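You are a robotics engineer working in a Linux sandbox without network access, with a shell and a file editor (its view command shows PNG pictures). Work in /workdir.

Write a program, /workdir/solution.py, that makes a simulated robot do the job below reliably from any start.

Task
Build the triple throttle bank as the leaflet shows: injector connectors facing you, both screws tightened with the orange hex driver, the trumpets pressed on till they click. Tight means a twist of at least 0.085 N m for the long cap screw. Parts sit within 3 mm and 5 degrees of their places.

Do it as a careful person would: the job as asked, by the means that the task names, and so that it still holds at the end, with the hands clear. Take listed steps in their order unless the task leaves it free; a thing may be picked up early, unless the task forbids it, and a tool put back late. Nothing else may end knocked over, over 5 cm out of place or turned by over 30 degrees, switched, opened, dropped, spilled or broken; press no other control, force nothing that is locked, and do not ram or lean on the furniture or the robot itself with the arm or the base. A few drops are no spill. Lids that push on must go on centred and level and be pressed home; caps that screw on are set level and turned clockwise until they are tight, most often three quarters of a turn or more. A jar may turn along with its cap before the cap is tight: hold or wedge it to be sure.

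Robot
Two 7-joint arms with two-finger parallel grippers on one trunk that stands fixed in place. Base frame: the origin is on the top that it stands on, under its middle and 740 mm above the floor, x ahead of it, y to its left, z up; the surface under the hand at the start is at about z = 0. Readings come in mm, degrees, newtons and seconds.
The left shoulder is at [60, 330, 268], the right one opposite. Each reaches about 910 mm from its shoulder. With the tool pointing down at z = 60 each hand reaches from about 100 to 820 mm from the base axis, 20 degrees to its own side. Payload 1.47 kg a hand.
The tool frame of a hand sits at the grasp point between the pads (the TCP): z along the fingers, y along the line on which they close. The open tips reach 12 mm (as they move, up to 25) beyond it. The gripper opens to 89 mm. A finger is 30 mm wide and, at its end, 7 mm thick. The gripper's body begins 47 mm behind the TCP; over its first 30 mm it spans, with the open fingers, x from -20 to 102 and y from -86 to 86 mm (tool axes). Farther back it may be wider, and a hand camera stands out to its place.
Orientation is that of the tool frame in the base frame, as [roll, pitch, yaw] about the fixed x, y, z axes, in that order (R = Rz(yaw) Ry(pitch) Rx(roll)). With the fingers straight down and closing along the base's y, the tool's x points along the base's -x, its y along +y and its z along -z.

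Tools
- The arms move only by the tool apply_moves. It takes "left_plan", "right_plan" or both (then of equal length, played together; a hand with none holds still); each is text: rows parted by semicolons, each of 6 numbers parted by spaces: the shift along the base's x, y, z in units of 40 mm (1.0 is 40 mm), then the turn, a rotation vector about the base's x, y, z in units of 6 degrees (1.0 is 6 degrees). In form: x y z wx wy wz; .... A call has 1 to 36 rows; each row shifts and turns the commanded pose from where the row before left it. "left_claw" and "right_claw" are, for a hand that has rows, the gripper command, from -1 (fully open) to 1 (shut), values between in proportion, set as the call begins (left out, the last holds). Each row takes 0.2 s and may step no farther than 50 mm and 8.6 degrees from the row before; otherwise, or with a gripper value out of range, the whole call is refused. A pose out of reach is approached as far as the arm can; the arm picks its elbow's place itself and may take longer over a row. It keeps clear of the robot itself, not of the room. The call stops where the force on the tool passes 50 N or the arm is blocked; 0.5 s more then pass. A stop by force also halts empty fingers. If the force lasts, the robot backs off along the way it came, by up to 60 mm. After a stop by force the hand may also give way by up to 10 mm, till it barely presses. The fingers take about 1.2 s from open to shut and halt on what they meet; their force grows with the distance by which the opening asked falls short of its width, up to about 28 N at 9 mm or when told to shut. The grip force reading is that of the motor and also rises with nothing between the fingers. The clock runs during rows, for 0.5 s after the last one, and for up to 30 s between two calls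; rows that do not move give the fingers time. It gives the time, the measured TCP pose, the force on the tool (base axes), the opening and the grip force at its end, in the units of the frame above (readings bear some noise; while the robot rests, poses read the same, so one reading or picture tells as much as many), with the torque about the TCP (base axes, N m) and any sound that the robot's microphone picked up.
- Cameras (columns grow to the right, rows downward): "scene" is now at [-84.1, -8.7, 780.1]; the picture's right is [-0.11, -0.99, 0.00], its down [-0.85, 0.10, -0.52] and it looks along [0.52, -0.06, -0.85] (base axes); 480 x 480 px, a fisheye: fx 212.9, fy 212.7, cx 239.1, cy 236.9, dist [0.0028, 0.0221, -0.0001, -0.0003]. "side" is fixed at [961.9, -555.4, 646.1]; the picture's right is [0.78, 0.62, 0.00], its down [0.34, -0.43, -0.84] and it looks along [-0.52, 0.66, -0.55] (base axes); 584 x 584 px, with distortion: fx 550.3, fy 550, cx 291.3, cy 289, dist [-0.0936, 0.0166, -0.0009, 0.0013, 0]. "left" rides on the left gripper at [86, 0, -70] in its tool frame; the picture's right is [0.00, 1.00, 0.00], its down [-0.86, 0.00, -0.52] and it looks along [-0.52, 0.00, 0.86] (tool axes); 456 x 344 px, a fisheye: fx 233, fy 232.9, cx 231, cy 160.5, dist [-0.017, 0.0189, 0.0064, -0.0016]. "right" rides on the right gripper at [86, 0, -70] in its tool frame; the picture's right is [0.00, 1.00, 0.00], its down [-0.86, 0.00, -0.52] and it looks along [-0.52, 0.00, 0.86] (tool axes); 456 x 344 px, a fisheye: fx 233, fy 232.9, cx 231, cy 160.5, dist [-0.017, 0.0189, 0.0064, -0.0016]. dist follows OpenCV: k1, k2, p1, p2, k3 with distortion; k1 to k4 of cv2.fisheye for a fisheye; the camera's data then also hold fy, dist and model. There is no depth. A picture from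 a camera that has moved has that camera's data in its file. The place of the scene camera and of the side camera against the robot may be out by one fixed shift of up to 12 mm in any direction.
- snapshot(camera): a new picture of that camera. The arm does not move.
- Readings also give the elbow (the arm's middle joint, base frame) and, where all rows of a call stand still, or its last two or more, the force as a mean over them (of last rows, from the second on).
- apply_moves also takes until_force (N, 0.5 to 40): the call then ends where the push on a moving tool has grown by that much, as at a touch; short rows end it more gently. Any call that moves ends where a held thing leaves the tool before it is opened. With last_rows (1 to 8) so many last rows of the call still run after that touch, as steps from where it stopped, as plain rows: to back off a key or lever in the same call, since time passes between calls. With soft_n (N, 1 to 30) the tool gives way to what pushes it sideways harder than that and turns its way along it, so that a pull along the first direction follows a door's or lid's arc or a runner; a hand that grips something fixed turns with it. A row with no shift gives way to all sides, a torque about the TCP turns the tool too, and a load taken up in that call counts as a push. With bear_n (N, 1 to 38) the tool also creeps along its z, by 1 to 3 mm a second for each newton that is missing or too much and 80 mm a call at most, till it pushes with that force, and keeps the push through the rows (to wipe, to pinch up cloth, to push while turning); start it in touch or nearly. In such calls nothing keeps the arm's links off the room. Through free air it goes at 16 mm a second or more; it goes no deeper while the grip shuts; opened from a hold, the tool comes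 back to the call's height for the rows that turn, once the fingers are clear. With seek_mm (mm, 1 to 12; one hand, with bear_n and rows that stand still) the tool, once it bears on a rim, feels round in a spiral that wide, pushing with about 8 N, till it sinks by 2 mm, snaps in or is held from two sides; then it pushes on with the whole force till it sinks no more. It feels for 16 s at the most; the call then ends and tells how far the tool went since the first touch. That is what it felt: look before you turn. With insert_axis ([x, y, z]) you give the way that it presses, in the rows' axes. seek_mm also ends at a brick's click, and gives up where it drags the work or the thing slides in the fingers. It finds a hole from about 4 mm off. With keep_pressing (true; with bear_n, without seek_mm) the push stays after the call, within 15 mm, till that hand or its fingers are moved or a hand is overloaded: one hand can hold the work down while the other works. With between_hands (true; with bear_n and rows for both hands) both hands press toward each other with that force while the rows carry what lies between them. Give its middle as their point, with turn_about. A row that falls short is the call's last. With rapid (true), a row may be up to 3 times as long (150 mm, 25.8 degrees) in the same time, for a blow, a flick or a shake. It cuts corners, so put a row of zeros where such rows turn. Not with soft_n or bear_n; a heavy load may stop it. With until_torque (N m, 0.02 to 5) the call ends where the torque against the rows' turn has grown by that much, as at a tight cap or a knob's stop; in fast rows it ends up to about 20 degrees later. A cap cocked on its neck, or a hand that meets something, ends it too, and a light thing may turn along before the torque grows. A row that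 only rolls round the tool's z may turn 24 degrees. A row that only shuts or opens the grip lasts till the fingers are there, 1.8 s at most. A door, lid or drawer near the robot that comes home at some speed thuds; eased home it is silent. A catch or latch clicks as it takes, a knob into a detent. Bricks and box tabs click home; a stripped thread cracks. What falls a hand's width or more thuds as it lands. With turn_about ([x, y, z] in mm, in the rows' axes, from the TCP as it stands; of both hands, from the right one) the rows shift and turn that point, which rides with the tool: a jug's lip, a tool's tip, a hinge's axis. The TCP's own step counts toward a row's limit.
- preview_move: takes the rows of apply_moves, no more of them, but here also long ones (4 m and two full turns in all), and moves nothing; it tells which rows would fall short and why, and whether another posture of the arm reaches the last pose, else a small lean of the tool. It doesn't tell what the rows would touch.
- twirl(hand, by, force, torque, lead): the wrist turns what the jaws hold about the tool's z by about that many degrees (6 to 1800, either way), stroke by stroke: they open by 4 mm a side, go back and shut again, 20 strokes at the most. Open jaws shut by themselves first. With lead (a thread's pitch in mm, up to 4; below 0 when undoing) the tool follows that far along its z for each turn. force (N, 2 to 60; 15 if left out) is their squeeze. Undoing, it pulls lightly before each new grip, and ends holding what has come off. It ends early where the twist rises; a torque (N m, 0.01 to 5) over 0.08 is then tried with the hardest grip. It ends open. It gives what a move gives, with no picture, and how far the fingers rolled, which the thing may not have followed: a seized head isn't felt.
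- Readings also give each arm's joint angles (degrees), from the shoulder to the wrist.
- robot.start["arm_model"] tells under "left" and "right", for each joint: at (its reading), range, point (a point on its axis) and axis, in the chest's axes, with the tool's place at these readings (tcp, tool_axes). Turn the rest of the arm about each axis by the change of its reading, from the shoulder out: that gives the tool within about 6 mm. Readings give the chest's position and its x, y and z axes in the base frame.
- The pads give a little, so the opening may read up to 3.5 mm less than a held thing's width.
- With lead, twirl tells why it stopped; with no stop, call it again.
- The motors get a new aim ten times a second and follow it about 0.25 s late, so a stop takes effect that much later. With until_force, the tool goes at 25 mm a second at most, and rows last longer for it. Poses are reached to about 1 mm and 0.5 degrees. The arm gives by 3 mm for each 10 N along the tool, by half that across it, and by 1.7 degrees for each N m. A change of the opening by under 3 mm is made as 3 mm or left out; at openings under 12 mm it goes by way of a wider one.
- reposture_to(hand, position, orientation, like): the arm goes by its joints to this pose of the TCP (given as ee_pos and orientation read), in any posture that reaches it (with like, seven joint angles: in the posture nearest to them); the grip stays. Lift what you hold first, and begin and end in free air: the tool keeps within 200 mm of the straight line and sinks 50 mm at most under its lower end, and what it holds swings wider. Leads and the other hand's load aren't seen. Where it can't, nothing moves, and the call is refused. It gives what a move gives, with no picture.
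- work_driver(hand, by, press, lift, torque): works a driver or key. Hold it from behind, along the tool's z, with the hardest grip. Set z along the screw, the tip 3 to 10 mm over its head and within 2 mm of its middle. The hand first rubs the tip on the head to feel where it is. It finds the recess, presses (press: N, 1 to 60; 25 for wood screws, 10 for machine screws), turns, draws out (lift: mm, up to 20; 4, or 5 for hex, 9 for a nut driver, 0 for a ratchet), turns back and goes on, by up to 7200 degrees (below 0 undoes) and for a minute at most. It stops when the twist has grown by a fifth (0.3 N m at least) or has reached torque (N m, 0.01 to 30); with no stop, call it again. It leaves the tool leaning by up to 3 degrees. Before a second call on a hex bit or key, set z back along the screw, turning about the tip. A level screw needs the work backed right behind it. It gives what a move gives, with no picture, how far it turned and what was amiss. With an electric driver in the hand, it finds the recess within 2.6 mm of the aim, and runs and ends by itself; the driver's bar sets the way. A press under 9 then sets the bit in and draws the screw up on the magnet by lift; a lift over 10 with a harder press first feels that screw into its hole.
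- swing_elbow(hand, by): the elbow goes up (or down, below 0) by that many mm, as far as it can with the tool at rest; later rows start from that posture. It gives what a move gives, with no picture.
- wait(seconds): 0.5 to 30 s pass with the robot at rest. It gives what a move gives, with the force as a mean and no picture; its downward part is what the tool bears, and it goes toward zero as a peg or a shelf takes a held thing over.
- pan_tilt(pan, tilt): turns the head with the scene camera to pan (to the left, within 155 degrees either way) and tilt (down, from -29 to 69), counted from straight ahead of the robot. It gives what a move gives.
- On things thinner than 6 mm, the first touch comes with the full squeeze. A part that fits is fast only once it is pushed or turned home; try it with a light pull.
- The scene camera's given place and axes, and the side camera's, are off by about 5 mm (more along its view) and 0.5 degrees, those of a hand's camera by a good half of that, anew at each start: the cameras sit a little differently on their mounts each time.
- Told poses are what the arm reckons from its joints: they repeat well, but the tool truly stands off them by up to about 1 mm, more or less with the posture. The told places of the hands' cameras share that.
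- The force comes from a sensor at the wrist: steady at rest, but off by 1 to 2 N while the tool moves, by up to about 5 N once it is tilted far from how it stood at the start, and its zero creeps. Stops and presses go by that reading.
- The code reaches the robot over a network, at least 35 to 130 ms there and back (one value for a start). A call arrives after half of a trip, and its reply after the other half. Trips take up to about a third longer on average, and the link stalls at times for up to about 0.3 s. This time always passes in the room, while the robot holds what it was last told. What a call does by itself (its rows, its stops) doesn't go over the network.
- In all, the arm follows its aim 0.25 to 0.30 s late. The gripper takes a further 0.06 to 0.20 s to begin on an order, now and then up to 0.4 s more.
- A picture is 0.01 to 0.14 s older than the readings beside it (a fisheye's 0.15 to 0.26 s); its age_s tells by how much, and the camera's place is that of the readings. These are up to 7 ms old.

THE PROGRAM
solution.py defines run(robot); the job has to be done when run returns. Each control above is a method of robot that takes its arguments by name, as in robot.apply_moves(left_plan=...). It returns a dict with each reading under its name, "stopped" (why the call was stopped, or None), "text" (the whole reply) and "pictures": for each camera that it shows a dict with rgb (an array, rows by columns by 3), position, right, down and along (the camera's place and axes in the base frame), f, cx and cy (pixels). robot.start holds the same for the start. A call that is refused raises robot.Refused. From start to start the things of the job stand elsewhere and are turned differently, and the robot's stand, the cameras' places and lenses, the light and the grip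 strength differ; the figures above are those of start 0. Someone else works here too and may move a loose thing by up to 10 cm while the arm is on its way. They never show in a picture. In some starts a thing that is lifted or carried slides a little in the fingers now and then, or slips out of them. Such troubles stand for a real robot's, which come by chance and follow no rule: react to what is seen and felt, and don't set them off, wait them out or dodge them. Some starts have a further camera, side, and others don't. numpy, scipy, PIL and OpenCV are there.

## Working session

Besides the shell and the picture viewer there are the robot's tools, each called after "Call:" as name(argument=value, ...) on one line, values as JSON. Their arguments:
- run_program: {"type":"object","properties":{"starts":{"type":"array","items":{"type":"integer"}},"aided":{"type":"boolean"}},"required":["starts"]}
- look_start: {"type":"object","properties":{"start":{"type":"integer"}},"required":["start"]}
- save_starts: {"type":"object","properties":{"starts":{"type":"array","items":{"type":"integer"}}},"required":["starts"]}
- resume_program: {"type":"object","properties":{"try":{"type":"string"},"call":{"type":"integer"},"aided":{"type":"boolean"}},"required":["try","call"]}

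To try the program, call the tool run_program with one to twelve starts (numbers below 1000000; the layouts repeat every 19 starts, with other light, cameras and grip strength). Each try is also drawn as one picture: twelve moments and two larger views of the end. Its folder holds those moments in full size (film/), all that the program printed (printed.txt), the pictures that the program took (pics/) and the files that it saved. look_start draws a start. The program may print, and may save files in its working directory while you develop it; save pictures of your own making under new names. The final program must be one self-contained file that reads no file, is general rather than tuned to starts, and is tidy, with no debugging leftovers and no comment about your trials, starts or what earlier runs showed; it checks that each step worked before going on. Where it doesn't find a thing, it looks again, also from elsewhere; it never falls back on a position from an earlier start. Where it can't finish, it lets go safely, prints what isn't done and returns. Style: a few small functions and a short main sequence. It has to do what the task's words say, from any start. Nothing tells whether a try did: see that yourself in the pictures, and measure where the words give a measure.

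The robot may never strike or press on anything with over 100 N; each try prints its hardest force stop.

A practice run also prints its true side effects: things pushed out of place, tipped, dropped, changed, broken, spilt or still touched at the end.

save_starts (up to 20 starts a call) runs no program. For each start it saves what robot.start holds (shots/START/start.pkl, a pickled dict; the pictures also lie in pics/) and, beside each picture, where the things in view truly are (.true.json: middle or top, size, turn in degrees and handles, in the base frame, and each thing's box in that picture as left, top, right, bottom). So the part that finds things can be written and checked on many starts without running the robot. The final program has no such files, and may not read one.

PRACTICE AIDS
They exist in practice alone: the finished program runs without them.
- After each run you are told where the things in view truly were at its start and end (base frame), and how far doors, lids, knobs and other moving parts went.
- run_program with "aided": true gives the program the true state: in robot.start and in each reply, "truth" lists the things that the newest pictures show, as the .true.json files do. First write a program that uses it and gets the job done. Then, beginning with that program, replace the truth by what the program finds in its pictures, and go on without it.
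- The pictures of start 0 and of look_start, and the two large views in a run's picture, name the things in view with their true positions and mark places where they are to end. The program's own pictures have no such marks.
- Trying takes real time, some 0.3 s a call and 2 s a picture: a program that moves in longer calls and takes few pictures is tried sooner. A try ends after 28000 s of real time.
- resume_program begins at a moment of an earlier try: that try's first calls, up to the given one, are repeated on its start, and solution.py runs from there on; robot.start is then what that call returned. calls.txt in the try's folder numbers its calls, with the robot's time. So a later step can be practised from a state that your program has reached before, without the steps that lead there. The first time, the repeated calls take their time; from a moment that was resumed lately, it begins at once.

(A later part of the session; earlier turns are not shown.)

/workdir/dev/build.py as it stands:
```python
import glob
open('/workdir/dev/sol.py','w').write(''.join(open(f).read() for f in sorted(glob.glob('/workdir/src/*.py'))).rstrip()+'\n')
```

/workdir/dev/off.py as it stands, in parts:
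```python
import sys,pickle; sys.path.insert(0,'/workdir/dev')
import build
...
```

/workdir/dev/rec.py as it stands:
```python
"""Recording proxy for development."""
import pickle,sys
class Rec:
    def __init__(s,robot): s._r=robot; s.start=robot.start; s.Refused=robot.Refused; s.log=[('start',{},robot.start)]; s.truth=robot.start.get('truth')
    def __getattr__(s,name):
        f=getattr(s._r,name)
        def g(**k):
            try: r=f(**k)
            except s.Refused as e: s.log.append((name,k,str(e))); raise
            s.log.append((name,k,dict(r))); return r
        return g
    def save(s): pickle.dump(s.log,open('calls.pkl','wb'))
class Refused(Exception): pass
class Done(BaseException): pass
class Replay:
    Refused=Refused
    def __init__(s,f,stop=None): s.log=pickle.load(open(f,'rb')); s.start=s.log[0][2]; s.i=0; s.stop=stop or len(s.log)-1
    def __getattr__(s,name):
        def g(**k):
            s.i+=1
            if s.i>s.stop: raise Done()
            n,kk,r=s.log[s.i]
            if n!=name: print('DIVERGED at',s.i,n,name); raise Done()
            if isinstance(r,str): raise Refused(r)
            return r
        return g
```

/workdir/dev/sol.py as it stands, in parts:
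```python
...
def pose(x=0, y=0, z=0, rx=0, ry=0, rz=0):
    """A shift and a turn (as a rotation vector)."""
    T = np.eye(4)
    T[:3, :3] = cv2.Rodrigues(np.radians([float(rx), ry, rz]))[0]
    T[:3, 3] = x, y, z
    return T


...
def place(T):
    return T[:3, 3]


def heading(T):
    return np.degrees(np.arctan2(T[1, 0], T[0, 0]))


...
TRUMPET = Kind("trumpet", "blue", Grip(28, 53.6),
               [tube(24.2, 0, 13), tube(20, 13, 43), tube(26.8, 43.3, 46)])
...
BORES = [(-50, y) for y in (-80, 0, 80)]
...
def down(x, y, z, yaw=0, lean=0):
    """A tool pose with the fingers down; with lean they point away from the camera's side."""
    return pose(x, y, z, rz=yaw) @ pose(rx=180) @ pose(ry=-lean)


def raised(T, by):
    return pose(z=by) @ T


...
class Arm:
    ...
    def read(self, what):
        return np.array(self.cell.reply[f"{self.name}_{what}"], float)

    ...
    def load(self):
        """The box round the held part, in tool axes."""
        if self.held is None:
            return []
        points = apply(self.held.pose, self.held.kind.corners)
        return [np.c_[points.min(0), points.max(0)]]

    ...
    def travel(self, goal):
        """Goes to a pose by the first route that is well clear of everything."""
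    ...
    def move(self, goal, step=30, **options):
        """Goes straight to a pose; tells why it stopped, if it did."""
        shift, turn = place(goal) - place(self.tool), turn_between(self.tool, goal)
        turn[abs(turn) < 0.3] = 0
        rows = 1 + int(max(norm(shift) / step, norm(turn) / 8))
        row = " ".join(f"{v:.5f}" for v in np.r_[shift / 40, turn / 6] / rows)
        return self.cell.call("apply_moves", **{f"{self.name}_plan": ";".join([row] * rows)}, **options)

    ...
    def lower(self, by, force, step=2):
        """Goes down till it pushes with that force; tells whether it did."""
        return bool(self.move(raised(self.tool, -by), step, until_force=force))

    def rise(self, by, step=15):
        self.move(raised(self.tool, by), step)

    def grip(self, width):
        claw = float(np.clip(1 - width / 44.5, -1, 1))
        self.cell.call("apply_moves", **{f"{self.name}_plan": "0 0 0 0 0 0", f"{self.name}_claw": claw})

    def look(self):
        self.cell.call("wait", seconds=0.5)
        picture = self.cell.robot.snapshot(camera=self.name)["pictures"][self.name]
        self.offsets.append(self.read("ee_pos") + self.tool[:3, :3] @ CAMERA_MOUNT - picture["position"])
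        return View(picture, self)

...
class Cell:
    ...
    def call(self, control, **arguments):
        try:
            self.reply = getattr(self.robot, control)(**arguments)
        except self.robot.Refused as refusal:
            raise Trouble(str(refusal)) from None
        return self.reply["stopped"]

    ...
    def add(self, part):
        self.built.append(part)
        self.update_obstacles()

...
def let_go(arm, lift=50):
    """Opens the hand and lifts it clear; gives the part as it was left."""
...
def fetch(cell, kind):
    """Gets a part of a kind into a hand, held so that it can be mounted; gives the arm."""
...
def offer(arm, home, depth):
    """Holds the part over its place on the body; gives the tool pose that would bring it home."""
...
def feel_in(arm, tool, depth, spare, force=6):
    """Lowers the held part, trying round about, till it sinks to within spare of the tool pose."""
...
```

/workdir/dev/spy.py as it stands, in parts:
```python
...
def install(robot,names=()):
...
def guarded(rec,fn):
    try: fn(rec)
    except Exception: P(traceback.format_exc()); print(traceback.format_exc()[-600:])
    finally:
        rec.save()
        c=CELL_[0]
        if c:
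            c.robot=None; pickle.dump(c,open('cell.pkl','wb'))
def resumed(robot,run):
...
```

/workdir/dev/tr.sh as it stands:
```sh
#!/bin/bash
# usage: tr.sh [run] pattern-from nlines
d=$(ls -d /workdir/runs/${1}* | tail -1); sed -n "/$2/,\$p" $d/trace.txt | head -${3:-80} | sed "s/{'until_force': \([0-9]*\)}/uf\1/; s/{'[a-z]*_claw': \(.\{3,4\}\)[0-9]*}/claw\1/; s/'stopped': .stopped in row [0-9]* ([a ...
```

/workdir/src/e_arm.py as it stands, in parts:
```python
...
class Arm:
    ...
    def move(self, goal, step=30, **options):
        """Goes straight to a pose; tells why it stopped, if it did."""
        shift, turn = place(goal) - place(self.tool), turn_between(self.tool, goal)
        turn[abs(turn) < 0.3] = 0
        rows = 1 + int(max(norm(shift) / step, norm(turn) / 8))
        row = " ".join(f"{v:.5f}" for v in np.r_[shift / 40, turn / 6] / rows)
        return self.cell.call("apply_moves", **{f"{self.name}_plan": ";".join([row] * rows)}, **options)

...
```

Call:
resume_program(try="018_start4", call=479, aided=true)

```text
start 4: the program ran to its end; ended at 768 s after 40 calls; force stops 0; side effects: bank driver is still touched; picture: runs/019_start4/film.png
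truly, at the start (base frame, mm): seat seal middle [599.0, -99.0, 6.0], turned 42.0 degrees; rail injector middle [447.0, -211.0, 34.0], turned 135.0 degrees; seat seal middle [575.0, -480.0, 6.0], turned 2.0 degrees; rail injector middle [333.0, -167.0, 34.0], turned 47.0 degrees; seat seal middle [566.0, -172.0, 6.0], turned -50.0 degrees; rail injector middle [476.0, -459.0, 34.0], turned 70.0 degrees; rail spacer middle [542.0, -32.0, 15.0], turned -157.0 degrees; rail spacer middle [526.0, -317.0, 15.0], turned -35.0 degrees; fuel rail middle [574.0, 114.0, 16.0], turned 88.0 degrees; long cap screw middle [490.0, 203.0, 30.0], turned 90.0 degrees; long cap screw middle [490.0, 247.0, 30.0], turned 90.0 degrees; intake trumpet middle [372.0, 252.0, 23.0], turned -99.0 degrees; intake trumpet middle [563.0, 434.0, 23.0], turned -134.0 degrees; intake trumpet middle [424.0, 331.0, 23.0], turned -167.0 degrees; triple bank leaflet middle [185.0, -23.0, 133.0], turned 88.0 degrees; large hex driver middle [570.0, 325.0, 80.0], turned 90.0 degrees
truly, at the end (base frame, mm): seat seal middle [450.0, -105.0, 51.0], turned 26.0 degrees; rail injector middle [457.0, -105.0, 69.0], turned 89.0 degrees; seat seal middle [450.0, 55.0, 51.0], turned 0.0 degrees; rail injector middle [457.0, -25.0, 69.0], turned 88.0 degrees; seat seal middle [450.0, -25.0, 51.0], turned -80.0 degrees; rail injector middle [457.0, 55.0, 69.0], turned 90.0 degrees; rail spacer middle [475.0, -65.0, 75.0], turned 173.0 degrees; rail spacer middle [475.0, 15.0, 75.0], turned -35.0 degrees; fuel rail middle [461.0, -13.0, 106.0], turned 90.0 degrees; long cap screw middle [475.0, -65.0, 81.0], turned -150.0 degrees; long cap screw middle [475.0, 15.0, 81.0], turned -172.0 degrees; intake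 trumpet middle [372.0, 252.0, 23.0], turned -99.0 degrees; intake trumpet middle [563.0, 434.0, 23.0], turned -134.0 degrees; intake trumpet middle [424.0, 331.0, 23.0], turned -167.0 degrees; large hex driver middle [472.0, 16.0, 227.0], turned -121.0 degrees; triple bank leaflet middle [185.0, -23.0, 133.0], turned 88.0 degrees
```

```bash
cd /workdir && dev/tr.sh 019 fetch 120 900 | sed 's/TRUE \(injector\|seal\|rail\|spacer\) [^T]*//g'
```

```text
> fetch  driver
> sight left driver[568.7 324.0 0.0 h37.5] s0.56
#1 590s repos l [568.5 325.4 305.7 h37.5 t0.4] F [-0.6  0.3  0.4] w 19.2  
#3 look TRUE driver [570.0, 325.0, 80.0] y90.0 t0
= fit_part () driver[569.6 325.1 4.0 h34.5] s0.53 -> driver[569.6 325.8 4.0 h30.7] s1.00
< sight driver[569.6 325.8 4.0 h30.7] s1.00
> close_in left driver[569.6 325.8 4.0 h30.7] s1.00
#4 593s l [569.2 324.3 305.8 h37.3] F [-0.5  0.4  0.4] w 43.2 claw0.03 
#5 594s repos l [569.9 326.4 205.2 h30.9 t0.4] F [-0.5  0.5  0.2] w 43.2  
#7 look TRUE driver [570.0, 325.0, 80.0] y90.0 t0
= fit_part () driver[569.6 325.8 4.0 h30.7] s1.00 -> driver[569.6 325.7 4.0 h30.5] s0.99
#8 597s l [569.3 325.6 189.5 h30.4] F [-0.7  0.3  0.2] w 43.2 uf8 
#10 look TRUE driver [570.0, 325.0, 80.0] y90.0 t0
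= fit_part () driver[569.6 325.7 4.0 h30.5] s0.99 -> driver[569.5 326.0 4.0 h30.4] s0.98
< close_in driver[569.5 326.0 4.0 h30.4] s0.98
> take left driver[569.5 326.0 4.0 h30.4] s0.98
#11 601s l [569.2 325.9 128.4 h30.4] F [-0.8  0.4  0.3] w 43.2 uf8 
#12 603s l [569.2 325.9 128.6 h30.4] F [-0.8  0.4  0.4] w 26.8 claw1.0 
#14 look TRUE driver [570.0, 325.0, 80.0] y90.0 t0
= fit_part () driver[569.5 326.0 4.0 h30.4] s0.98 -> driver[569.6 326.0 4.0 h30.3] s1.00
#15 605s l [569.2 325.5 137.8 h30.4] F [-0.6  0.3 -0.7] w 26.8  
#16 607s l [569.0 325.5 207.7 h30.4 t0.3] F [-0.8  0.3 -0.7] w 26.8  
< take True
< fetch left
> offer left [25.0 -40.0 107.5 h0.0] 0
#17 610s repos l [475.0 -62.4 271.3 h0.1] F [-0.7  0.4 -0.7] w 26.8  
#18 612s l [474.2 -64.1 243.0 h0.1] F [-0.7  0.2 -0.6] w 26.8 uf8 
#19 613s l [474.2 -64.0 242.4 h0.1] F [-0.7  0.3 -0.7] w 26.8 uf8 
#20 614s l [474.2 -64.1 242.1 h0.1] F [-0.6  0.3 -0.6] w 26.8 uf8 
#21 615s l [474.2 -64.1 242.2 h0.1] F [-0.7  0.2 -0.6] w 26.8 uf8 
#22 616s l [475.6 -63.2 242.1 h0.1] F [-0.7  0.4 -0.7] w 26.8 uf8 
#24 look TRUE screw [475.0, -65.0, 82.0] y104.0 t0 TRUE driver [476.0, -64.0, 193.0] y60.0 t0
= fit_part () driver[476.3 -63.1 117.5 h-0.0] s1.00 -> driver[476.7 -63.2 117.2 h-0.0 t0.4] s1.00
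= fit_body () [450.0 -23.7 -0.0 h0.1] -> ([449.8 -23.5 -0.0 h0.2] 0.82)
< offer [474.4 -63.4 232.1 h0.4]
#25 618s l [474.5 -63.4 236.7 h0.1] F [-0.6  0.5 -0.6] w 26.8 uf8 
#26 684s work_ l [473.2 -62.7 235.7 h139.3 t0.5] F [-0.2  0.4 -0.5] w 26.8 {'by': 3600, 'press': 10, 'lift': 5, 'torque': 0.13} {'turned': 261.0}
clock: 684.0
left_ee_pos: [473.1, -63.3, 236.2]
left_orientation: [-180.0, 0.5, 139.3]
left_contact_force: [-0.2, 0.4, -0.5]
left_wrist_torque: [-0.06, -0.05, 0.0]
left_width: 26.8
left_grip_force: 28.3
left_joint angles: [5.8, 25.4, 47.0, 90.8, -19.4, 71.8, -164.7]
left_elbow: [212.9, 276.0, 516.9]
right_ee_pos: [419.7, -470.0, 320.0]
right_orientation: [-179.9, -0.2, -0.1]
right_contact_force: [0.4, 0.3, -0.2]
right_wrist_torque: [-0.03, 0.07, 0.0]
right_width: 23.7
right_grip_force: 0.1
right_joint angles: [29.0, -25.6, -40.7, 119.8, -16.5, 80.3, -5.9]
right_elbow: [-2.9, -404.1, 548.9]
chest position: [-0.1, -0.2, 268.0]
chest axes: [[1.0, 0.0, 0.0], [0.0, 1.0, 0.0], [0.0, 0.0, 1.0]]
hea
#28 look TRUE screw [475.0, -65.0, 81.0] y-150.0 t0 TRUE driver [473.0, -64.0, 187.0] y-161.0 t1
#29 687s l [473.2 -62.0 275.8 h139.2 t0.5] F [-0.4  0.3 -0.6] w 26.8  
> offer left [25.0 40.0 107.5 h0.0] 0
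#30 692s repos l [420.0 331.3 259.8 h-0.1] F [-0.4  0.3 -0.2] w 26.8  
#31 694s repos l [475.2 18.5 271.4 h0.3] F [-0.4  0.1 -0.5] w 26.8  
#32 697s l [474.1 14.8 242.9 h0.3] F [-0.7  0.3 -0.3] w 26.8 uf8 
#33 698s l [474.5 15.9 242.2 h0.3] F [-0.6  0.4 -0.3] w 26.8 uf8 
#35 look TRUE screw [475.0, 15.0, 82.0] y90.0 t0 TRUE driver [475.0, 14.0, 193.0] y60.0 t0
= fit_part () driver[474.7 15.8 117.2 h0.2] s1.00 -> driver[474.9 15.8 117.0 h0.2] s1.00
= fit_body () [450.0 -23.7 -0.0 h0.1] -> ([449.6 -23.6 -0.0 h0.1] 0.73)
< offer [474.1 16.5 232.1 h0.3]
#36 700s l [474.5 16.7 237.1 h0.3] F [-0.8  0.3 -0.3] w 26.8 uf8 
#37 765s work_ l [473.1 16.5 235.3 h178.6] F [-0.4  0.3 -0.4] w 26.8 {'by': 3600, 'press': 10, 'lift': 5, 'torque': 0.13} {'turned': 372.0}
clock: 765.3
left_ee_pos: [473.0, 15.9, 235.8]
left_orientation: [179.9, 0.2, 178.6]
left_contact_force: [-0.4, 0.3, -0.4]
left_wrist_torque: [-0.05, -0.07, 0.01]
left_width: 26.8
left_grip_force: 28.1
left_joint angles: [11.4, 10.1, 27.9, 104.7, -5.3, 66.4, -140.3]
left_elbow: [150.1, 287.0, 548.1]
right_ee_pos: [419.5, -470.2, 319.9]
right_orientation: [-179.9, -0.2, -0.1]
right_contact_force: [0.7, 0.4, -0.2]
right_wrist_torque: [-0.06, 0.12, -0.01]
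right_width: 23.7
right_grip_force: 0.0
right_joint angles: [28.8, -25.6, -40.6, 119.8, -16.4, 80.3, -6.0]
right_elbow: [-3.0, -404.0, 550.1]
chest position: [-0.1, -0.2, 268.0]
chest axes: [[1.0, 0.0, 0.0], [0.0, 1.0, 0.0], [0.0, 0.0, 1.0]]
h
#39 look TRUE screw [475.0, 15.0, 81.0] y-172.0 t0 TRUE driver [472.0, 16.0, 187.0] y-121.0 t1
#40 768s l [472.9 17.0 275.8 h178.6] F [-0.3  0.2 -0.4] w 26.8  
```

```bash
cd /workdir && python3 - <<'E'
import pickle
L=pickle.load(open('runs/019_start4/calls.pkl','rb'))
for i in (25,26,37):
    r=L[i][2]; t=r['text']; print(i,list(r)[-8:],r['left_joint angles'],'\n',t[t.index('head pan'):][:900],'\n')
E
ls runs/019_start4/film
```

```text
25 ['right_joint angles', 'right_elbow', "left joints allow a turn about the tool's z of", 'chest position', 'chest axes', 'head pan, tilt', 'truth', 'pictures'] [30.6, 20.1, 15.7, 90.1, -5.6, 70.5, 47.3] 
 head pan, tilt: [-12.3, 51.4] 

26 ['right_joint angles', 'right_elbow', 'chest position', 'chest axes', 'head pan, tilt', 'turned', 'truth', 'pictures'] [5.8, 25.4, 47.0, 90.8, -19.4, 71.8, -164.7] 
 head pan, tilt: [-12.3, 51.4]
turned: 261.0 

37 ['right_joint angles', 'right_elbow', 'chest position', 'chest axes', 'head pan, tilt', 'turned', 'truth', 'pictures'] [11.4, 10.1, 27.9, 104.7, -5.3, 66.4, -140.3] 
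 head pan, tilt: [-12.3, 51.4]
turned: 372.0 

00_483s.png
01_509s.png
02_509s.png
03_538s.png
04_567s.png
05_567s.png
06_597s.png
07_597s.png
08_684s.png
09_765s.png
10_765s.png
11_768s.png
```

View /workdir/runs/019_start4/film.png

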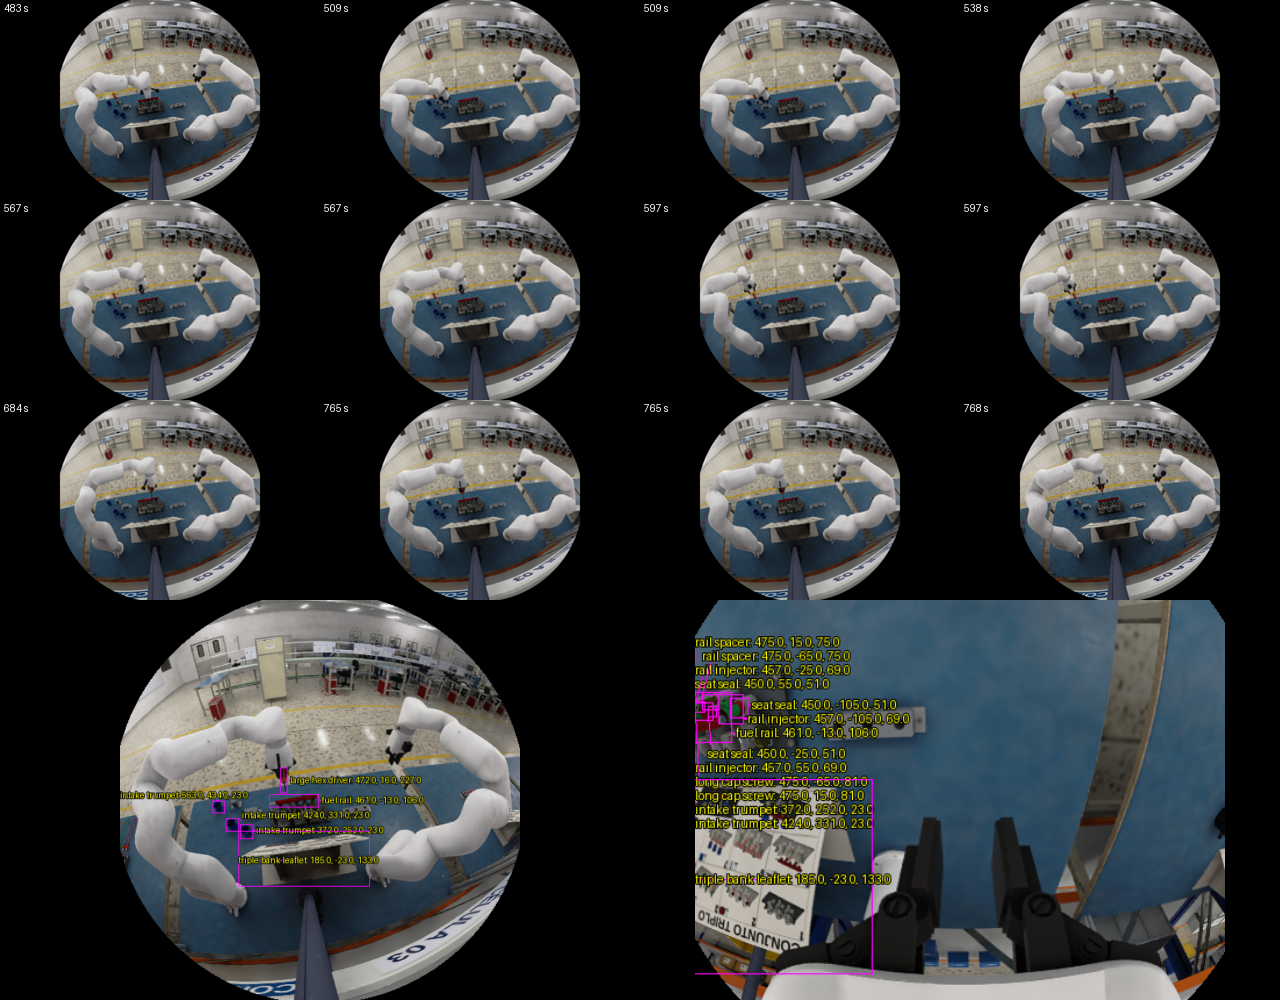

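```bash
cd /workdir && cat > solution.py <<'E'
import sys; sys.path.insert(0,'/workdir/dev')
import sol, spy
from sol import *
def job(robot):
    c=spy.resumed(robot,'019'); arm=c.arms[1]
    for i in range(7):
        T=arm.tool; tip=place(T@arm.held.pose)
        T2=down(0,0,0,heading(T)); T2=pose(*(tip-place(T2@arm.held.pose)))@T2
        arm.move(T2)
        c.call('work_driver',hand=arm.name,by=3600,press=10,lift=5,torque=0.13)
        t=c.reply['text']; spy.P(arm.read('joint angles'),t[t.index('head pan'):][:700]); arm.look()
        if c.reply['stopped']: break
def run(robot): spy.guarded(spy.install(robot),job)
E
tail -4 runs/019_start4/calls.txt
```

```text
516 765.3 s work_driver
517 766.4 s wait
518 766.5 s snapshot
519 767.8 s apply_moves
```

Call:
resume_program(try="019_start4", call=517, aided=true)

```text
start 4: the program ran to its end; ended at 916 s after 28 calls; force stops 0; side effects: bank driver is still touched; picture: runs/020_start4/film.png
truly, at the start (base frame, mm): seat seal middle [599.0, -99.0, 6.0], turned 42.0 degrees; rail injector middle [447.0, -211.0, 34.0], turned 135.0 degrees; seat seal middle [575.0, -480.0, 6.0], turned 2.0 degrees; rail injector middle [333.0, -167.0, 34.0], turned 47.0 degrees; seat seal middle [566.0, -172.0, 6.0], turned -50.0 degrees; rail injector middle [476.0, -459.0, 34.0], turned 70.0 degrees; rail spacer middle [542.0, -32.0, 15.0], turned -157.0 degrees; rail spacer middle [526.0, -317.0, 15.0], turned -35.0 degrees; fuel rail middle [574.0, 114.0, 16.0], turned 88.0 degrees; long cap screw middle [490.0, 203.0, 30.0], turned 90.0 degrees; long cap screw middle [490.0, 247.0, 30.0], turned 90.0 degrees; intake trumpet middle [372.0, 252.0, 23.0], turned -99.0 degrees; intake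 trumpet middle [563.0, 434.0, 23.0], turned -134.0 degrees; intake trumpet middle [424.0, 331.0, 23.0], turned -167.0 degrees; triple bank leaflet middle [185.0, -23.0, 133.0], turned 88.0 degrees; large hex driver middle [570.0, 325.0, 80.0], turned 90.0 degrees
truly, at the end (base frame, mm): seat seal middle [450.0, -105.0, 51.0], turned 27.0 degrees; rail injector middle [457.0, -106.0, 69.0], turned 87.0 degrees; seat seal middle [450.0, 55.0, 51.0], turned 0.0 degrees; rail injector middle [457.0, -25.0, 69.0], turned 88.0 degrees; seat seal middle [450.0, -25.0, 51.0], turned -80.0 degrees; rail injector middle [457.0, 55.0, 69.0], turned 90.0 degrees; rail spacer middle [475.0, -65.0, 75.0], turned 173.0 degrees; rail spacer middle [475.0, 15.0, 75.0], turned -35.0 degrees; fuel rail middle [462.0, -13.0, 106.0], turned 90.0 degrees; long cap screw middle [475.0, -65.0, 81.0], turned -150.0 degrees; long cap screw middle [475.0, 15.0, 76.0], turned 39.0 degrees; intake trumpet middle [372.0, 252.0, 23.0], turned -99.0 degrees; intake trumpet middle [563.0, 434.0, 23.0], turned -134.0 degrees; intake trumpet middle [424.0, 331.0, 23.0], turned -167.0 degrees; large hex driver middle [476.0, 15.0, 174.0], turned 9.0 degrees; triple bank leaflet middle [185.0, -23.0, 133.0], turned 88.0 degrees
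```

```bash
cd /workdir && dev/tr.sh 020 "#1 " 120 600 | sed 's/TRUE \(injector\|seal\|rail\|spacer\) [^T]*//g' | grep -v '^$'
```

```text
#1 767s l [473.0 16.8 235.5 h178.6] F [-0.4  0.2 -0.3] w 26.8  
#2 817s work_ l [473.4 18.0 233.1 h-165.2] F [-0.3  0.  -0.4] w 26.8 {'by': 3600, 'press': 10, 'lift': 5, 'torque': 0.13} {'turned': 970.0}
[   9.4   10.2   29.9  105.1   -5.6   66.  -124. ] head pan, tilt: [-12.3, 51.4]
turned: 970.0
#4 look TRUE screw [475.0, 15.0, 78.0] y-38.0 t0 TRUE driver [472.0, 16.0, 185.0] y-105.0 t1
#5 819s l [473.1 17.6 233.2 h-165.3] F [-0.2  0.  -0.3] w 26.8  
#6 859s work_ l [474.2 16.5 222.7 h-73.7 t0.4] F [-0.1 -0.1  0.5] w 26.8 {'by': 3600, 'press': 10, 'lift': 5, 'torque': 0.13} {'stopped': 'the twist has grown', 'turned': 636.0}
[ 15.4  10.3  23.4 106.2  -4.5  64.1 -33.3] head pan, tilt: [-12.3, 51.4]
turned: 636.0
stopped: the twist has grown
#8 look TRUE screw [475.0, 15.0, 76.0] y74.0 t0 TRUE driver [475.0, 15.0, 174.0] y-14.0 t0
#9 861s l [474.4 16.6 222.7 h-73.8 t0.3] F [-0.6 -0.1  0.1] w 26.8  
#10 874s work_ l [475.2 16.2 222.6 h-23.9] F [ 0.  -0.1  0.7] w 26.8 {'by': 3600, 'press': 10, 'lift': 5, 'torque': 0.13} {'stopped': 'the twist has grown', 'turned': 4.0}
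[ 19.1  10.6  19.4 105.4  -3.7  64.8  15.8] head pan, tilt: [-12.3, 51.4]
turned: 4.0
stopped: the twist has grown
#12 look TRUE screw [475.0, 15.0, 76.0] y66.0 t0 TRUE driver [476.0, 15.0, 174.0] y36.0 t1
#13 876s l [475.2 16.2 222.6 h-24.0] F [-0.5  0.1  0.4] w 26.8  
#14 884s work_ l [475.3 16.0 222.6 h-32.9] F [-0.3  0.1  0.6] w 26.8 {'by': 3600, 'press': 10, 'lift': 5, 'torque': 0.13} {'stopped': 'the twist has grown', 'turned': 0.0}
[ 18.5  10.7  20.  105.3  -3.9  64.8   7.1] head pan, tilt: [-12.3, 51.4]
turned: 0.0
stopped: the twist has grown
#16 look TRUE screw [475.0, 15.0, 76.0] y57.0 t0 TRUE driver [476.0, 15.0, 174.0] y27.0 t1
#17 886s l [475.4 16.0 222.6 h-32.9] F [-0.3  0.1  0.2] w 26.8  
#18 894s work_ l [475.6 15.7 222.6 h-41.3 t0.3] F [-0.6  0.1  0.8] w 26.8 {'by': 3600, 'press': 10, 'lift': 5, 'torque': 0.13} {'stopped': 'the twist has grown', 'turned': 0.0}
[ 18.   10.9  20.7 105.1  -4.1  65.   -1.2] head pan, tilt: [-12.3, 51.4]
turned: 0.0
stopped: the twist has grown
#20 look TRUE screw [475.0, 15.0, 76.0] y51.0 t0 TRUE driver [476.0, 14.0, 174.0] y19.0 t1
#21 896s l [475.0 15.9 222.6 h-41.3] F [ 0.6 -0.4 -0.1] w 26.8  
#22 904s work_ l [476.1 15.1 222.5 h-47.6 t0.5] F [-0.2 -0.3  0.8] w 26.8 {'by': 3600, 'press': 10, 'lift': 5, 'torque': 0.13} {'stopped': 'the twist has grown', 'turned': 0.0}
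[ 17.7  11.3  21.1 104.6  -4.5  65.4  -7.2] head pan, tilt: [-12.3, 51.4]
turned: 0.0
stopped: the twist has grown
#24 look TRUE screw [475.0, 15.0, 76.0] y45.0 t0 TRUE driver [476.0, 14.0, 174.0] y13.0 t1
#25 906s l [474.9 15.4 222.5 h-47.6] F [-0.3 -0.1  0.2] w 26.8  
#26 914s work_ l [476.2 16.1 222.4 h-51.9 t0.5] F [-0.8  0.1  0.7] w 26.8 {'by': 3600, 'press': 10, 'lift': 5, 'torque': 0.13} {'stopped': 'the twist has grown', 'turned': 0.0}
[ 17.1  11.   21.4 105.1  -3.9  64.9 -12.1] head pan, tilt: [-12.3, 51.4]
turned: 0.0
stopped: the twist has grown
#28 look TRUE screw [475.0, 15.0, 76.0] y39.0 t0 TRUE driver [476.0, 15.0, 174.0] y9.0 t1
```

```bash
cd /workdir && cat > solution.py <<'E'
import sys; sys.path.insert(0,'/workdir/dev')
import sol, spy
from sol import *
def job(robot):
    c=spy.resumed(robot,'019'); arm=c.arms[1]
    spy.P('T0',arm.read('wrist_torque').tolist())
    for i in range(60):
        c.call('apply_moves',left_plan='0 0 %g 0 0 -0.5;0 0 0 0 0 0;0 0 0 0 0 0'%(-0.05*(i==0)))
        t=''
        if i%3==2:
            t=[(x['centre'],x['yaw']) for x in robot.snapshot(camera='left')['truth'] if 'screw' in x['name'] and x['centre'][1]>0]
        spy.P('TQ',i,round(heading(arm.tool),1),arm.read('wrist_torque')[2],arm.read('contact_force'),t,c.reply.get('sound'),c.reply.get('heard'))
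def run(robot): spy.guarded(spy.install(robot),job)
E
grep -n work_dr runs/020_start4/calls.txt | head -5
```

```text
505:505 684.0 s work_driver
516:516 765.3 s work_driver
519:519 817.2 s work_driver
523:523 859.0 s work_driver
527:527 874.2 s work_driver
```

Call:
resume_program(try="020_start4", call=523, aided=true)

```text
start 4: the program ran to its end; ended at 939 s after 80 calls; force stops 0; side effects: bank driver is still touched; picture: runs/021_start4/film.png
truly, at the start (base frame, mm): seat seal middle [599.0, -99.0, 6.0], turned 42.0 degrees; rail injector middle [447.0, -211.0, 34.0], turned 135.0 degrees; seat seal middle [575.0, -480.0, 6.0], turned 2.0 degrees; rail injector middle [333.0, -167.0, 34.0], turned 47.0 degrees; seat seal middle [566.0, -172.0, 6.0], turned -50.0 degrees; rail injector middle [476.0, -459.0, 34.0], turned 70.0 degrees; rail spacer middle [542.0, -32.0, 15.0], turned -157.0 degrees; rail spacer middle [526.0, -317.0, 15.0], turned -35.0 degrees; fuel rail middle [574.0, 114.0, 16.0], turned 88.0 degrees; long cap screw middle [490.0, 203.0, 30.0], turned 90.0 degrees; long cap screw middle [490.0, 247.0, 30.0], turned 90.0 degrees; intake trumpet middle [372.0, 252.0, 23.0], turned -99.0 degrees; intake trumpet middle [563.0, 434.0, 23.0], turned -134.0 degrees; intake trumpet middle [424.0, 331.0, 23.0], turned -167.0 degrees; triple bank leaflet middle [185.0, -23.0, 133.0], turned 88.0 degrees; large hex driver middle [570.0, 325.0, 80.0], turned 90.0 degrees
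truly, at the end (base frame, mm): seat seal middle [450.0, -105.0, 51.0], turned 27.0 degrees; rail injector middle [457.0, -106.0, 69.0], turned 86.0 degrees; seat seal middle [450.0, 55.0, 51.0], turned 0.0 degrees; rail injector middle [457.0, -25.0, 69.0], turned 88.0 degrees; seat seal middle [450.0, -25.0, 51.0], turned -80.0 degrees; rail injector middle [457.0, 55.0, 69.0], turned 90.0 degrees; rail spacer middle [475.0, -65.0, 75.0], turned 173.0 degrees; rail spacer middle [475.0, 15.0, 75.0], turned -35.0 degrees; fuel rail middle [461.0, -13.0, 106.0], turned 90.0 degrees; long cap screw middle [475.0, -65.0, 81.0], turned -150.0 degrees; long cap screw middle [475.0, 15.0, 76.0], turned 9.0 degrees; intake trumpet middle [372.0, 252.0, 23.0], turned -99.0 degrees; intake trumpet middle [563.0, 434.0, 23.0], turned -134.0 degrees; intake trumpet middle [424.0, 331.0, 23.0], turned -167.0 degrees; large hex driver middle [475.0, 15.0, 174.0], turned -87.0 degrees; triple bank leaflet middle [185.0, -23.0, 133.0], turned 88.0 degrees
```

```bash
cd /workdir && grep "^TQ\|^T0\|{" runs/021*/trace.txt | sed 's/None//g' | cut -c1-150
```

```text
T0 [-0.01, -0.09, 0.01]
TQ 0 -76.8 0.03 [-1.   0.6  3.9]   
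TQ 1 -79.5 0.02 [-1.2  0.5  4.5]   
TQ 2 -82.2 0.18 [-1.9  0.8  4.6] [([475.0, 15.0, 76.0], 74.0)]  
TQ 3 -85.1 0.23 [-1.1  0.5  4.3]   
TQ 4 -88.0 0.27 [-1.8  0.7  4.3]   
TQ 5 -91.2 0.31 [-2.   0.7  4.1] [([475.0, 15.0, 76.0], 65.0)]  
TQ 6 -94.1 0.32 [-2.   0.5  4.5]   
TQ 7 -97.2 0.36 [-2.   0.8  4.5]   
TQ 8 -100.1 0.39 [-2.1  0.5  4.5] [([475.0, 15.0, 76.0], 56.0)]  
TQ 9 -102.8 0.43 [-0.8 -0.3  4.3]   
TQ 10 -105.9 0.47 [-2.5  0.6  4.6]   
TQ 11 -108.6 0.49 [-2.4  0.8  4.6] [([475.0, 15.0, 76.0], 48.0)]  
TQ 12 -111.7 0.53 [-2.5  0.7  4.6]   
TQ 13 -114.6 0.52 [-0.4 -0.8  3.8]   
TQ 14 -117.8 0.55 [ 0.1 -0.8  3.7] [([475.0, 15.0, 76.0], 40.0)]  
TQ 15 -120.5 0.58 [ 0.  -1.1  3.6]   
TQ 16 -123.3 0.62 [ 0.2 -1.1  3.6]   
TQ 17 -126.5 0.67 [ 0.2 -1.3  3.9] [([475.0, 15.0, 76.0], 32.0)]  
TQ 18 -129.4 0.71 [ 0.2 -1.   3.6]   
TQ 19 -132.3 0.72 [ 0.2 -1.2  3.8]   
TQ 20 -135.3 0.72 [ 0.1 -1.1  3.3] [([475.0, 15.0, 76.0], 23.0)]  
TQ 21 -138.3 0.76 [ 0.2 -1.2  3.4]   
TQ 22 -141.4 0.81 [-0.1 -1.3  3.7]   
TQ 23 -144.0 0.82 [ 0.  -1.4  3.4] [([475.0, 15.0, 76.0], 16.0)]  
TQ 24 -147.1 0.82 [ 0.1 -1.5  3.3]   
TQ 25 -150.3 0.81 [ 0.9 -0.9  3. ]   
TQ 26 -153.2 0.77 [ 2.1 -1.9  2.9] [([475.0, 15.0, 76.0], 12.0)]  
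TQ 27 -156.0 0.77 [1.6 0.1 3.3]   
TQ 28 -159.1 0.76 [ 2.3 -1.5  1.5]   
TQ 29 -162.3 0.72 [ 1.6 -1.5  1.7] [([475.0, 15.0, 76.0], 11.0)]  
TQ 30 -165.5 0.66 [ 2.2 -1.5  2. ]   
TQ 31 -168.5 0.65 [ 1.8 -1.2  2.6]   
TQ 32 -171.7 0.58 [ 1.7 -1.4  2.9] [([475.0, 15.0, 76.0], 11.0)]  
TQ 33 -174.7 0.53 [ 2.5 -1.7  2.5]   
TQ 34 -177.7 0.5 [ 0.8 -1.7  3. ]   
TQ 35 179.1 0.45 [ 0.5 -1.4  3.3] [([475.0, 15.0, 76.0], 11.0)]  
TQ 36 176.1 0.41 [ 1.2 -1.5  2.9]   
TQ 37 173.0 0.38 [ 1.6 -1.7  2.8]   
TQ 38 169.6 0.27 [ 0.1 -0.5  3.2] [([475.0, 15.0, 76.0], 11.0)]  
TQ 39 166.9 0.23 [ 0.1 -0.4  3.1]   
TQ 40 163.5 0.21 [-0.8 -0.4  3.5]   
TQ 41 160.3 0.07 [-0.5 -0.1  3.2] [([475.0, 15.0, 76.0], 11.0)]  
TQ 42 157.6 0.05 [-0.8  0.4  3.9]   
TQ 43 154.8 0.41 [-0.1 -0.8  3.5]   
TQ 44 152.7 0.68 [ 0.6 -1.   2.8] [([475.0, 15.0, 76.0], 11.0)]  
TQ 45 149.7 0.83 [ 0.8 -1.3  2.6]   
TQ 46 146.8 0.73 [-0.7  0.1  3.8]   
TQ 47 143.4 0.69 [-2.1  0.2  3.7] [([475.0, 15.0, 76.0], 10.0)]  
TQ 48 140.5 0.69 [-0.4  0.2  3.5]   
TQ 49 137.7 0.68 [-1.2  0.8  3.2]   
TQ 50 134.5 0.62 [-1.   0.9  3.3] [([475.0, 15.0, 76.0], 9.0)]  
TQ 51 131.4 0.66 [-1.9  1.8  1.1]   
TQ 52 128.2 0.65 [-0.8 -0.1  0.3]   
TQ 53 124.4 0.54 [ 0.2 -1.3  0. ] [([475.0, 15.0, 76.0], 9.0)]  
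TQ 54 121.2 0.49 [-1.3  0.8  0. ]   
TQ 55 118.3 0.47 [-1.1  1.3  0.3]   
TQ 56 115.2 0.41 [-0.5  1.9  0.2] [([475.0, 15.0, 76.0], 9.0)]  
TQ 57 112.1 0.37 [-0.5  0.8 -0.4]   
TQ 58 109.2 0.29 [-0.7 -0.4 -0.1]   
TQ 59 106.6 0.23 [-0.2  1.1  0.3] [([475.0, 15.0, 76.0], 9.0)]  
```

```bash
cd /workdir
cat > solution.py <<'E'
import sys; sys.path.insert(0,'/workdir/dev')
import sol, spy
from sol import *
def job(robot):
    c=spy.resumed(robot,'019'); arm=c.arms[1]
    arm.rise(40)
    tool=pose(569.6,326.0,4,rz=30.3)@inv(arm.held.pose)
    arm.travel(raised(tool,80)); arm.look()
    sol.feel_in(arm,tool,60,2); c.parts.append(sol.let_go(arm,90)); arm.look()
    for at in BORES[:2]:
        arm=sol.fetch(c,TRUMPET)
        tool=sol.offer(arm,pose(*at,71.5),12)
        sol.feel_in(arm,tool,12,20); arm.look()
        c.add(sol.let_go(arm,25)); arm.look()
        arm.grip(40)
        for f in (10,15,20,25,30,35):
            arm.lower(30,f,1); arm.look()
        arm.rise(40)
def run(robot): spy.guarded(spy.install(robot),job)
E
```

```text
(no output)
```

Call:
resume_program(try="020_start4", call=523, aided=true)

```text
start 4: the program ran to its end; ended at 865 s after 6 calls; force stops 0; side effects: bank driver is still touched; picture: runs/022_start4/film.png
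truly, at the start (base frame, mm): seat seal middle [599.0, -99.0, 6.0], turned 42.0 degrees; rail injector middle [447.0, -211.0, 34.0], turned 135.0 degrees; seat seal middle [575.0, -480.0, 6.0], turned 2.0 degrees; rail injector middle [333.0, -167.0, 34.0], turned 47.0 degrees; seat seal middle [566.0, -172.0, 6.0], turned -50.0 degrees; rail injector middle [476.0, -459.0, 34.0], turned 70.0 degrees; rail spacer middle [542.0, -32.0, 15.0], turned -157.0 degrees; rail spacer middle [526.0, -317.0, 15.0], turned -35.0 degrees; fuel rail middle [574.0, 114.0, 16.0], turned 88.0 degrees; long cap screw middle [490.0, 203.0, 30.0], turned 90.0 degrees; long cap screw middle [490.0, 247.0, 30.0], turned 90.0 degrees; intake trumpet middle [372.0, 252.0, 23.0], turned -99.0 degrees; intake trumpet middle [563.0, 434.0, 23.0], turned -134.0 degrees; intake trumpet middle [424.0, 331.0, 23.0], turned -167.0 degrees; triple bank leaflet middle [185.0, -23.0, 133.0], turned 88.0 degrees; large hex driver middle [570.0, 325.0, 80.0], turned 90.0 degrees
truly, at the end (base frame, mm): seat seal middle [450.0, -105.0, 51.0], turned 27.0 degrees; rail injector middle [457.0, -106.0, 69.0], turned 87.0 degrees; seat seal middle [450.0, 55.0, 51.0], turned 0.0 degrees; rail injector middle [457.0, -25.0, 69.0], turned 88.0 degrees; seat seal middle [450.0, -25.0, 51.0], turned -80.0 degrees; rail injector middle [457.0, 55.0, 69.0], turned 90.0 degrees; rail spacer middle [475.0, -65.0, 75.0], turned 173.0 degrees; rail spacer middle [475.0, 15.0, 75.0], turned -35.0 degrees; fuel rail middle [462.0, -13.0, 106.0], turned 90.0 degrees; long cap screw middle [475.0, -65.0, 81.0], turned -150.0 degrees; long cap screw middle [475.0, 15.0, 76.0], turned 74.0 degrees; intake trumpet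 middle [372.0, 252.0, 23.0], turned -99.0 degrees; intake trumpet middle [563.0, 434.0, 23.0], turned -134.0 degrees; intake trumpet middle [424.0, 331.0, 23.0], turned -167.0 degrees; large hex driver middle [570.0, 325.0, 142.0], turned 91.0 degrees
, until_force=force))
                ~~~~~~~~~^^^^^^^^^^^^^^^^^^^^^^^^^^^^^^^^^^^^^^^^^^^^^^^^^
  File "/workdir/dev/sol.py", line 574, in move
    return self.cell.call("apply_moves", **{f"{self.name}_plan": ";".join([row] * rows)}, **options)
           ~~~~~~~~~~~~~~^^^^^^^^^^^^^^^^^^^^^^^^^^^^^^^^^^^^^^^^^^^^^^^^^^^^^^^^^^^^^^^^^^^^^^^^^^^
  File "/workdir/dev/spy.py", line 37, in call
    try: r=old(s,control,**k)
           ~~~^^^^^^^^^^^^^^^
  File "/workdir/dev/sol.py", line 652, in call
    raise Trouble(str(refusal)) from None
sol.Trouble: the rows must be a list of 1 to 36 entries
```

```bash
cd /workdir && dev/tr.sh 022 "#1 " 130 250 | sed 's/TRUE \(injector\|seal\|rail\|spacer\|screw\) [^T]*//g' | grep -v 'uf8 $'
```

```text
#1 860s l [474.2 16.8 262.6 h-73.8 t0.3] F [-0.3 -0.1 -0.7] w 26.8  
#2 862s repos l [569.8 326.6 207.8 h30.3 t0.3] F [-0.4 -0.1 -0.5] w 26.8  
#4 look TRUE driver [570.0, 325.0, 160.0] y90.0 t1
> feel_in left [569.2 325.8 128.6 h30.4] 60 2
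REFUSED apply_moves {'left_plan': '0.00000 0.00000 -0.03721 0.00000 0.00000 0.00000;0.00000 0.00000 -0.03721 0.00000 0.00000 0.00000;0.00000 0.00000 -0.03721 0.00000 0.00000 0.00000;0.00000 0.00000 -0.03721 0.00000 0.00000 0.00000;0.00000 0.00000 -0.
! feel_in the rows must be a list of 1 to 36 entries
Traceback (most recent call last):
File "/workdir/dev/spy.py", line 58, in guarded
try: fn(rec)
~~^^^^^
File "solution.py", line 9, in job
sol.feel_in(arm,tool,60,2); c.parts.append(sol.let_go(arm,90)); arm.look()
~~~~~~~~~~~^^^^^^^^^^^^^^^
File "/workdir/dev/spy.py", line 23, in g
try: r=f(*a,**k)
~^^^^^^^^
File "/workdir/dev/sol.py", line 958, in feel_in
arm.lower(depth + 4, force, 1.5)
~~~~~~~~~^^^^^^^^^^^^^^^^^^^^^^^
File "/workdir/dev/sol.py", line 587, in lower
return bool(self.move(raised(self.tool, -by), step, until_force=force))
~~~~~~~~~^^^^^^^^^^^^^^^^^^^^^^^^^^^^^^^^^^^^^^^^^^^^^^^^^
File "/workdir/dev/sol.py", line 574, in move
return self.cell.call("apply_moves", **{f"{self.name}_plan": ";".join([row] * rows)}, **options)
~~~~~~~~~~~~~~^^^^^^^^^^^^^^^^^^^^^^^^^^^^^^^^^^^^^^^^^^^^^^^^^^^^^^^^^^^^^^^^^^^^^^^^^^^
File "/workdir/dev/spy.py", line 37, in call
try: r=old(s,control,**k)
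~~~^^^^^^^^^^^^^^^
File "/workdir/dev/sol.py", line 652, in call
raise Trouble(str(refusal)) from None
sol.Trouble: the rows must be a list of 1 to 36 entries
```

```bash
cd /workdir && sed -i 's/rows = 1 + int(max(norm(shift) \/ step, norm(turn) \/ 8))/rows = min(36, 1 + int(max(norm(shift) \/ step, norm(turn) \/ 8)))/' src/e_arm.py && python3 dev/build.py && sed -i 's/print(traceback.format_exc()\[-600:\])/print(traceback.format_exc()[-200:])/' dev/spy.py
```

```text
(no output)
```

Call:
resume_program(try="020_start4", call=523, aided=true)

```text
start 4: the program ran to its end; ended at 1042 s after 134 calls; force stops 0; side effects: none; picture: runs/023_start4/film.png
truly, at the start (base frame, mm): seat seal middle [599.0, -99.0, 6.0], turned 42.0 degrees; rail injector middle [447.0, -211.0, 34.0], turned 135.0 degrees; seat seal middle [575.0, -480.0, 6.0], turned 2.0 degrees; rail injector middle [333.0, -167.0, 34.0], turned 47.0 degrees; seat seal middle [566.0, -172.0, 6.0], turned -50.0 degrees; rail injector middle [476.0, -459.0, 34.0], turned 70.0 degrees; rail spacer middle [542.0, -32.0, 15.0], turned -157.0 degrees; rail spacer middle [526.0, -317.0, 15.0], turned -35.0 degrees; fuel rail middle [574.0, 114.0, 16.0], turned 88.0 degrees; long cap screw middle [490.0, 203.0, 30.0], turned 90.0 degrees; long cap screw middle [490.0, 247.0, 30.0], turned 90.0 degrees; intake trumpet middle [372.0, 252.0, 23.0], turned -99.0 degrees; intake trumpet middle [563.0, 434.0, 23.0], turned -134.0 degrees; intake trumpet middle [424.0, 331.0, 23.0], turned -167.0 degrees; triple bank leaflet middle [185.0, -23.0, 133.0], turned 88.0 degrees; large hex driver middle [570.0, 325.0, 80.0], turned 90.0 degrees
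truly, at the end (base frame, mm): seat seal middle [450.0, -105.0, 51.0], turned 27.0 degrees; rail injector middle [457.0, -106.0, 69.0], turned 87.0 degrees; seat seal middle [450.0, 55.0, 51.0], turned 0.0 degrees; rail injector middle [457.0, -25.0, 69.0], turned 88.0 degrees; seat seal middle [450.0, -25.0, 51.0], turned -80.0 degrees; rail injector middle [457.0, 55.0, 69.0], turned 90.0 degrees; rail spacer middle [475.0, -65.0, 75.0], turned 173.0 degrees; rail spacer middle [475.0, 15.0, 75.0], turned -35.0 degrees; fuel rail middle [462.0, -13.0, 106.0], turned 90.0 degrees; long cap screw middle [475.0, -65.0, 81.0], turned -150.0 degrees; long cap screw middle [475.0, 15.0, 76.0], turned 74.0 degrees; intake trumpet middle [372.0, 252.0, 23.0], turned -99.0 degrees; intake trumpet middle [400.0, -105.0, 98.0], turned -137.0 degrees; intake trumpet middle [400.0, -25.0, 98.0], turned -166.0 degrees; triple bank leaflet middle [185.0, -23.0, 133.0], turned 88.0 degrees; large hex driver middle [570.0, 324.0, 80.0], turned 90.0 degrees
```

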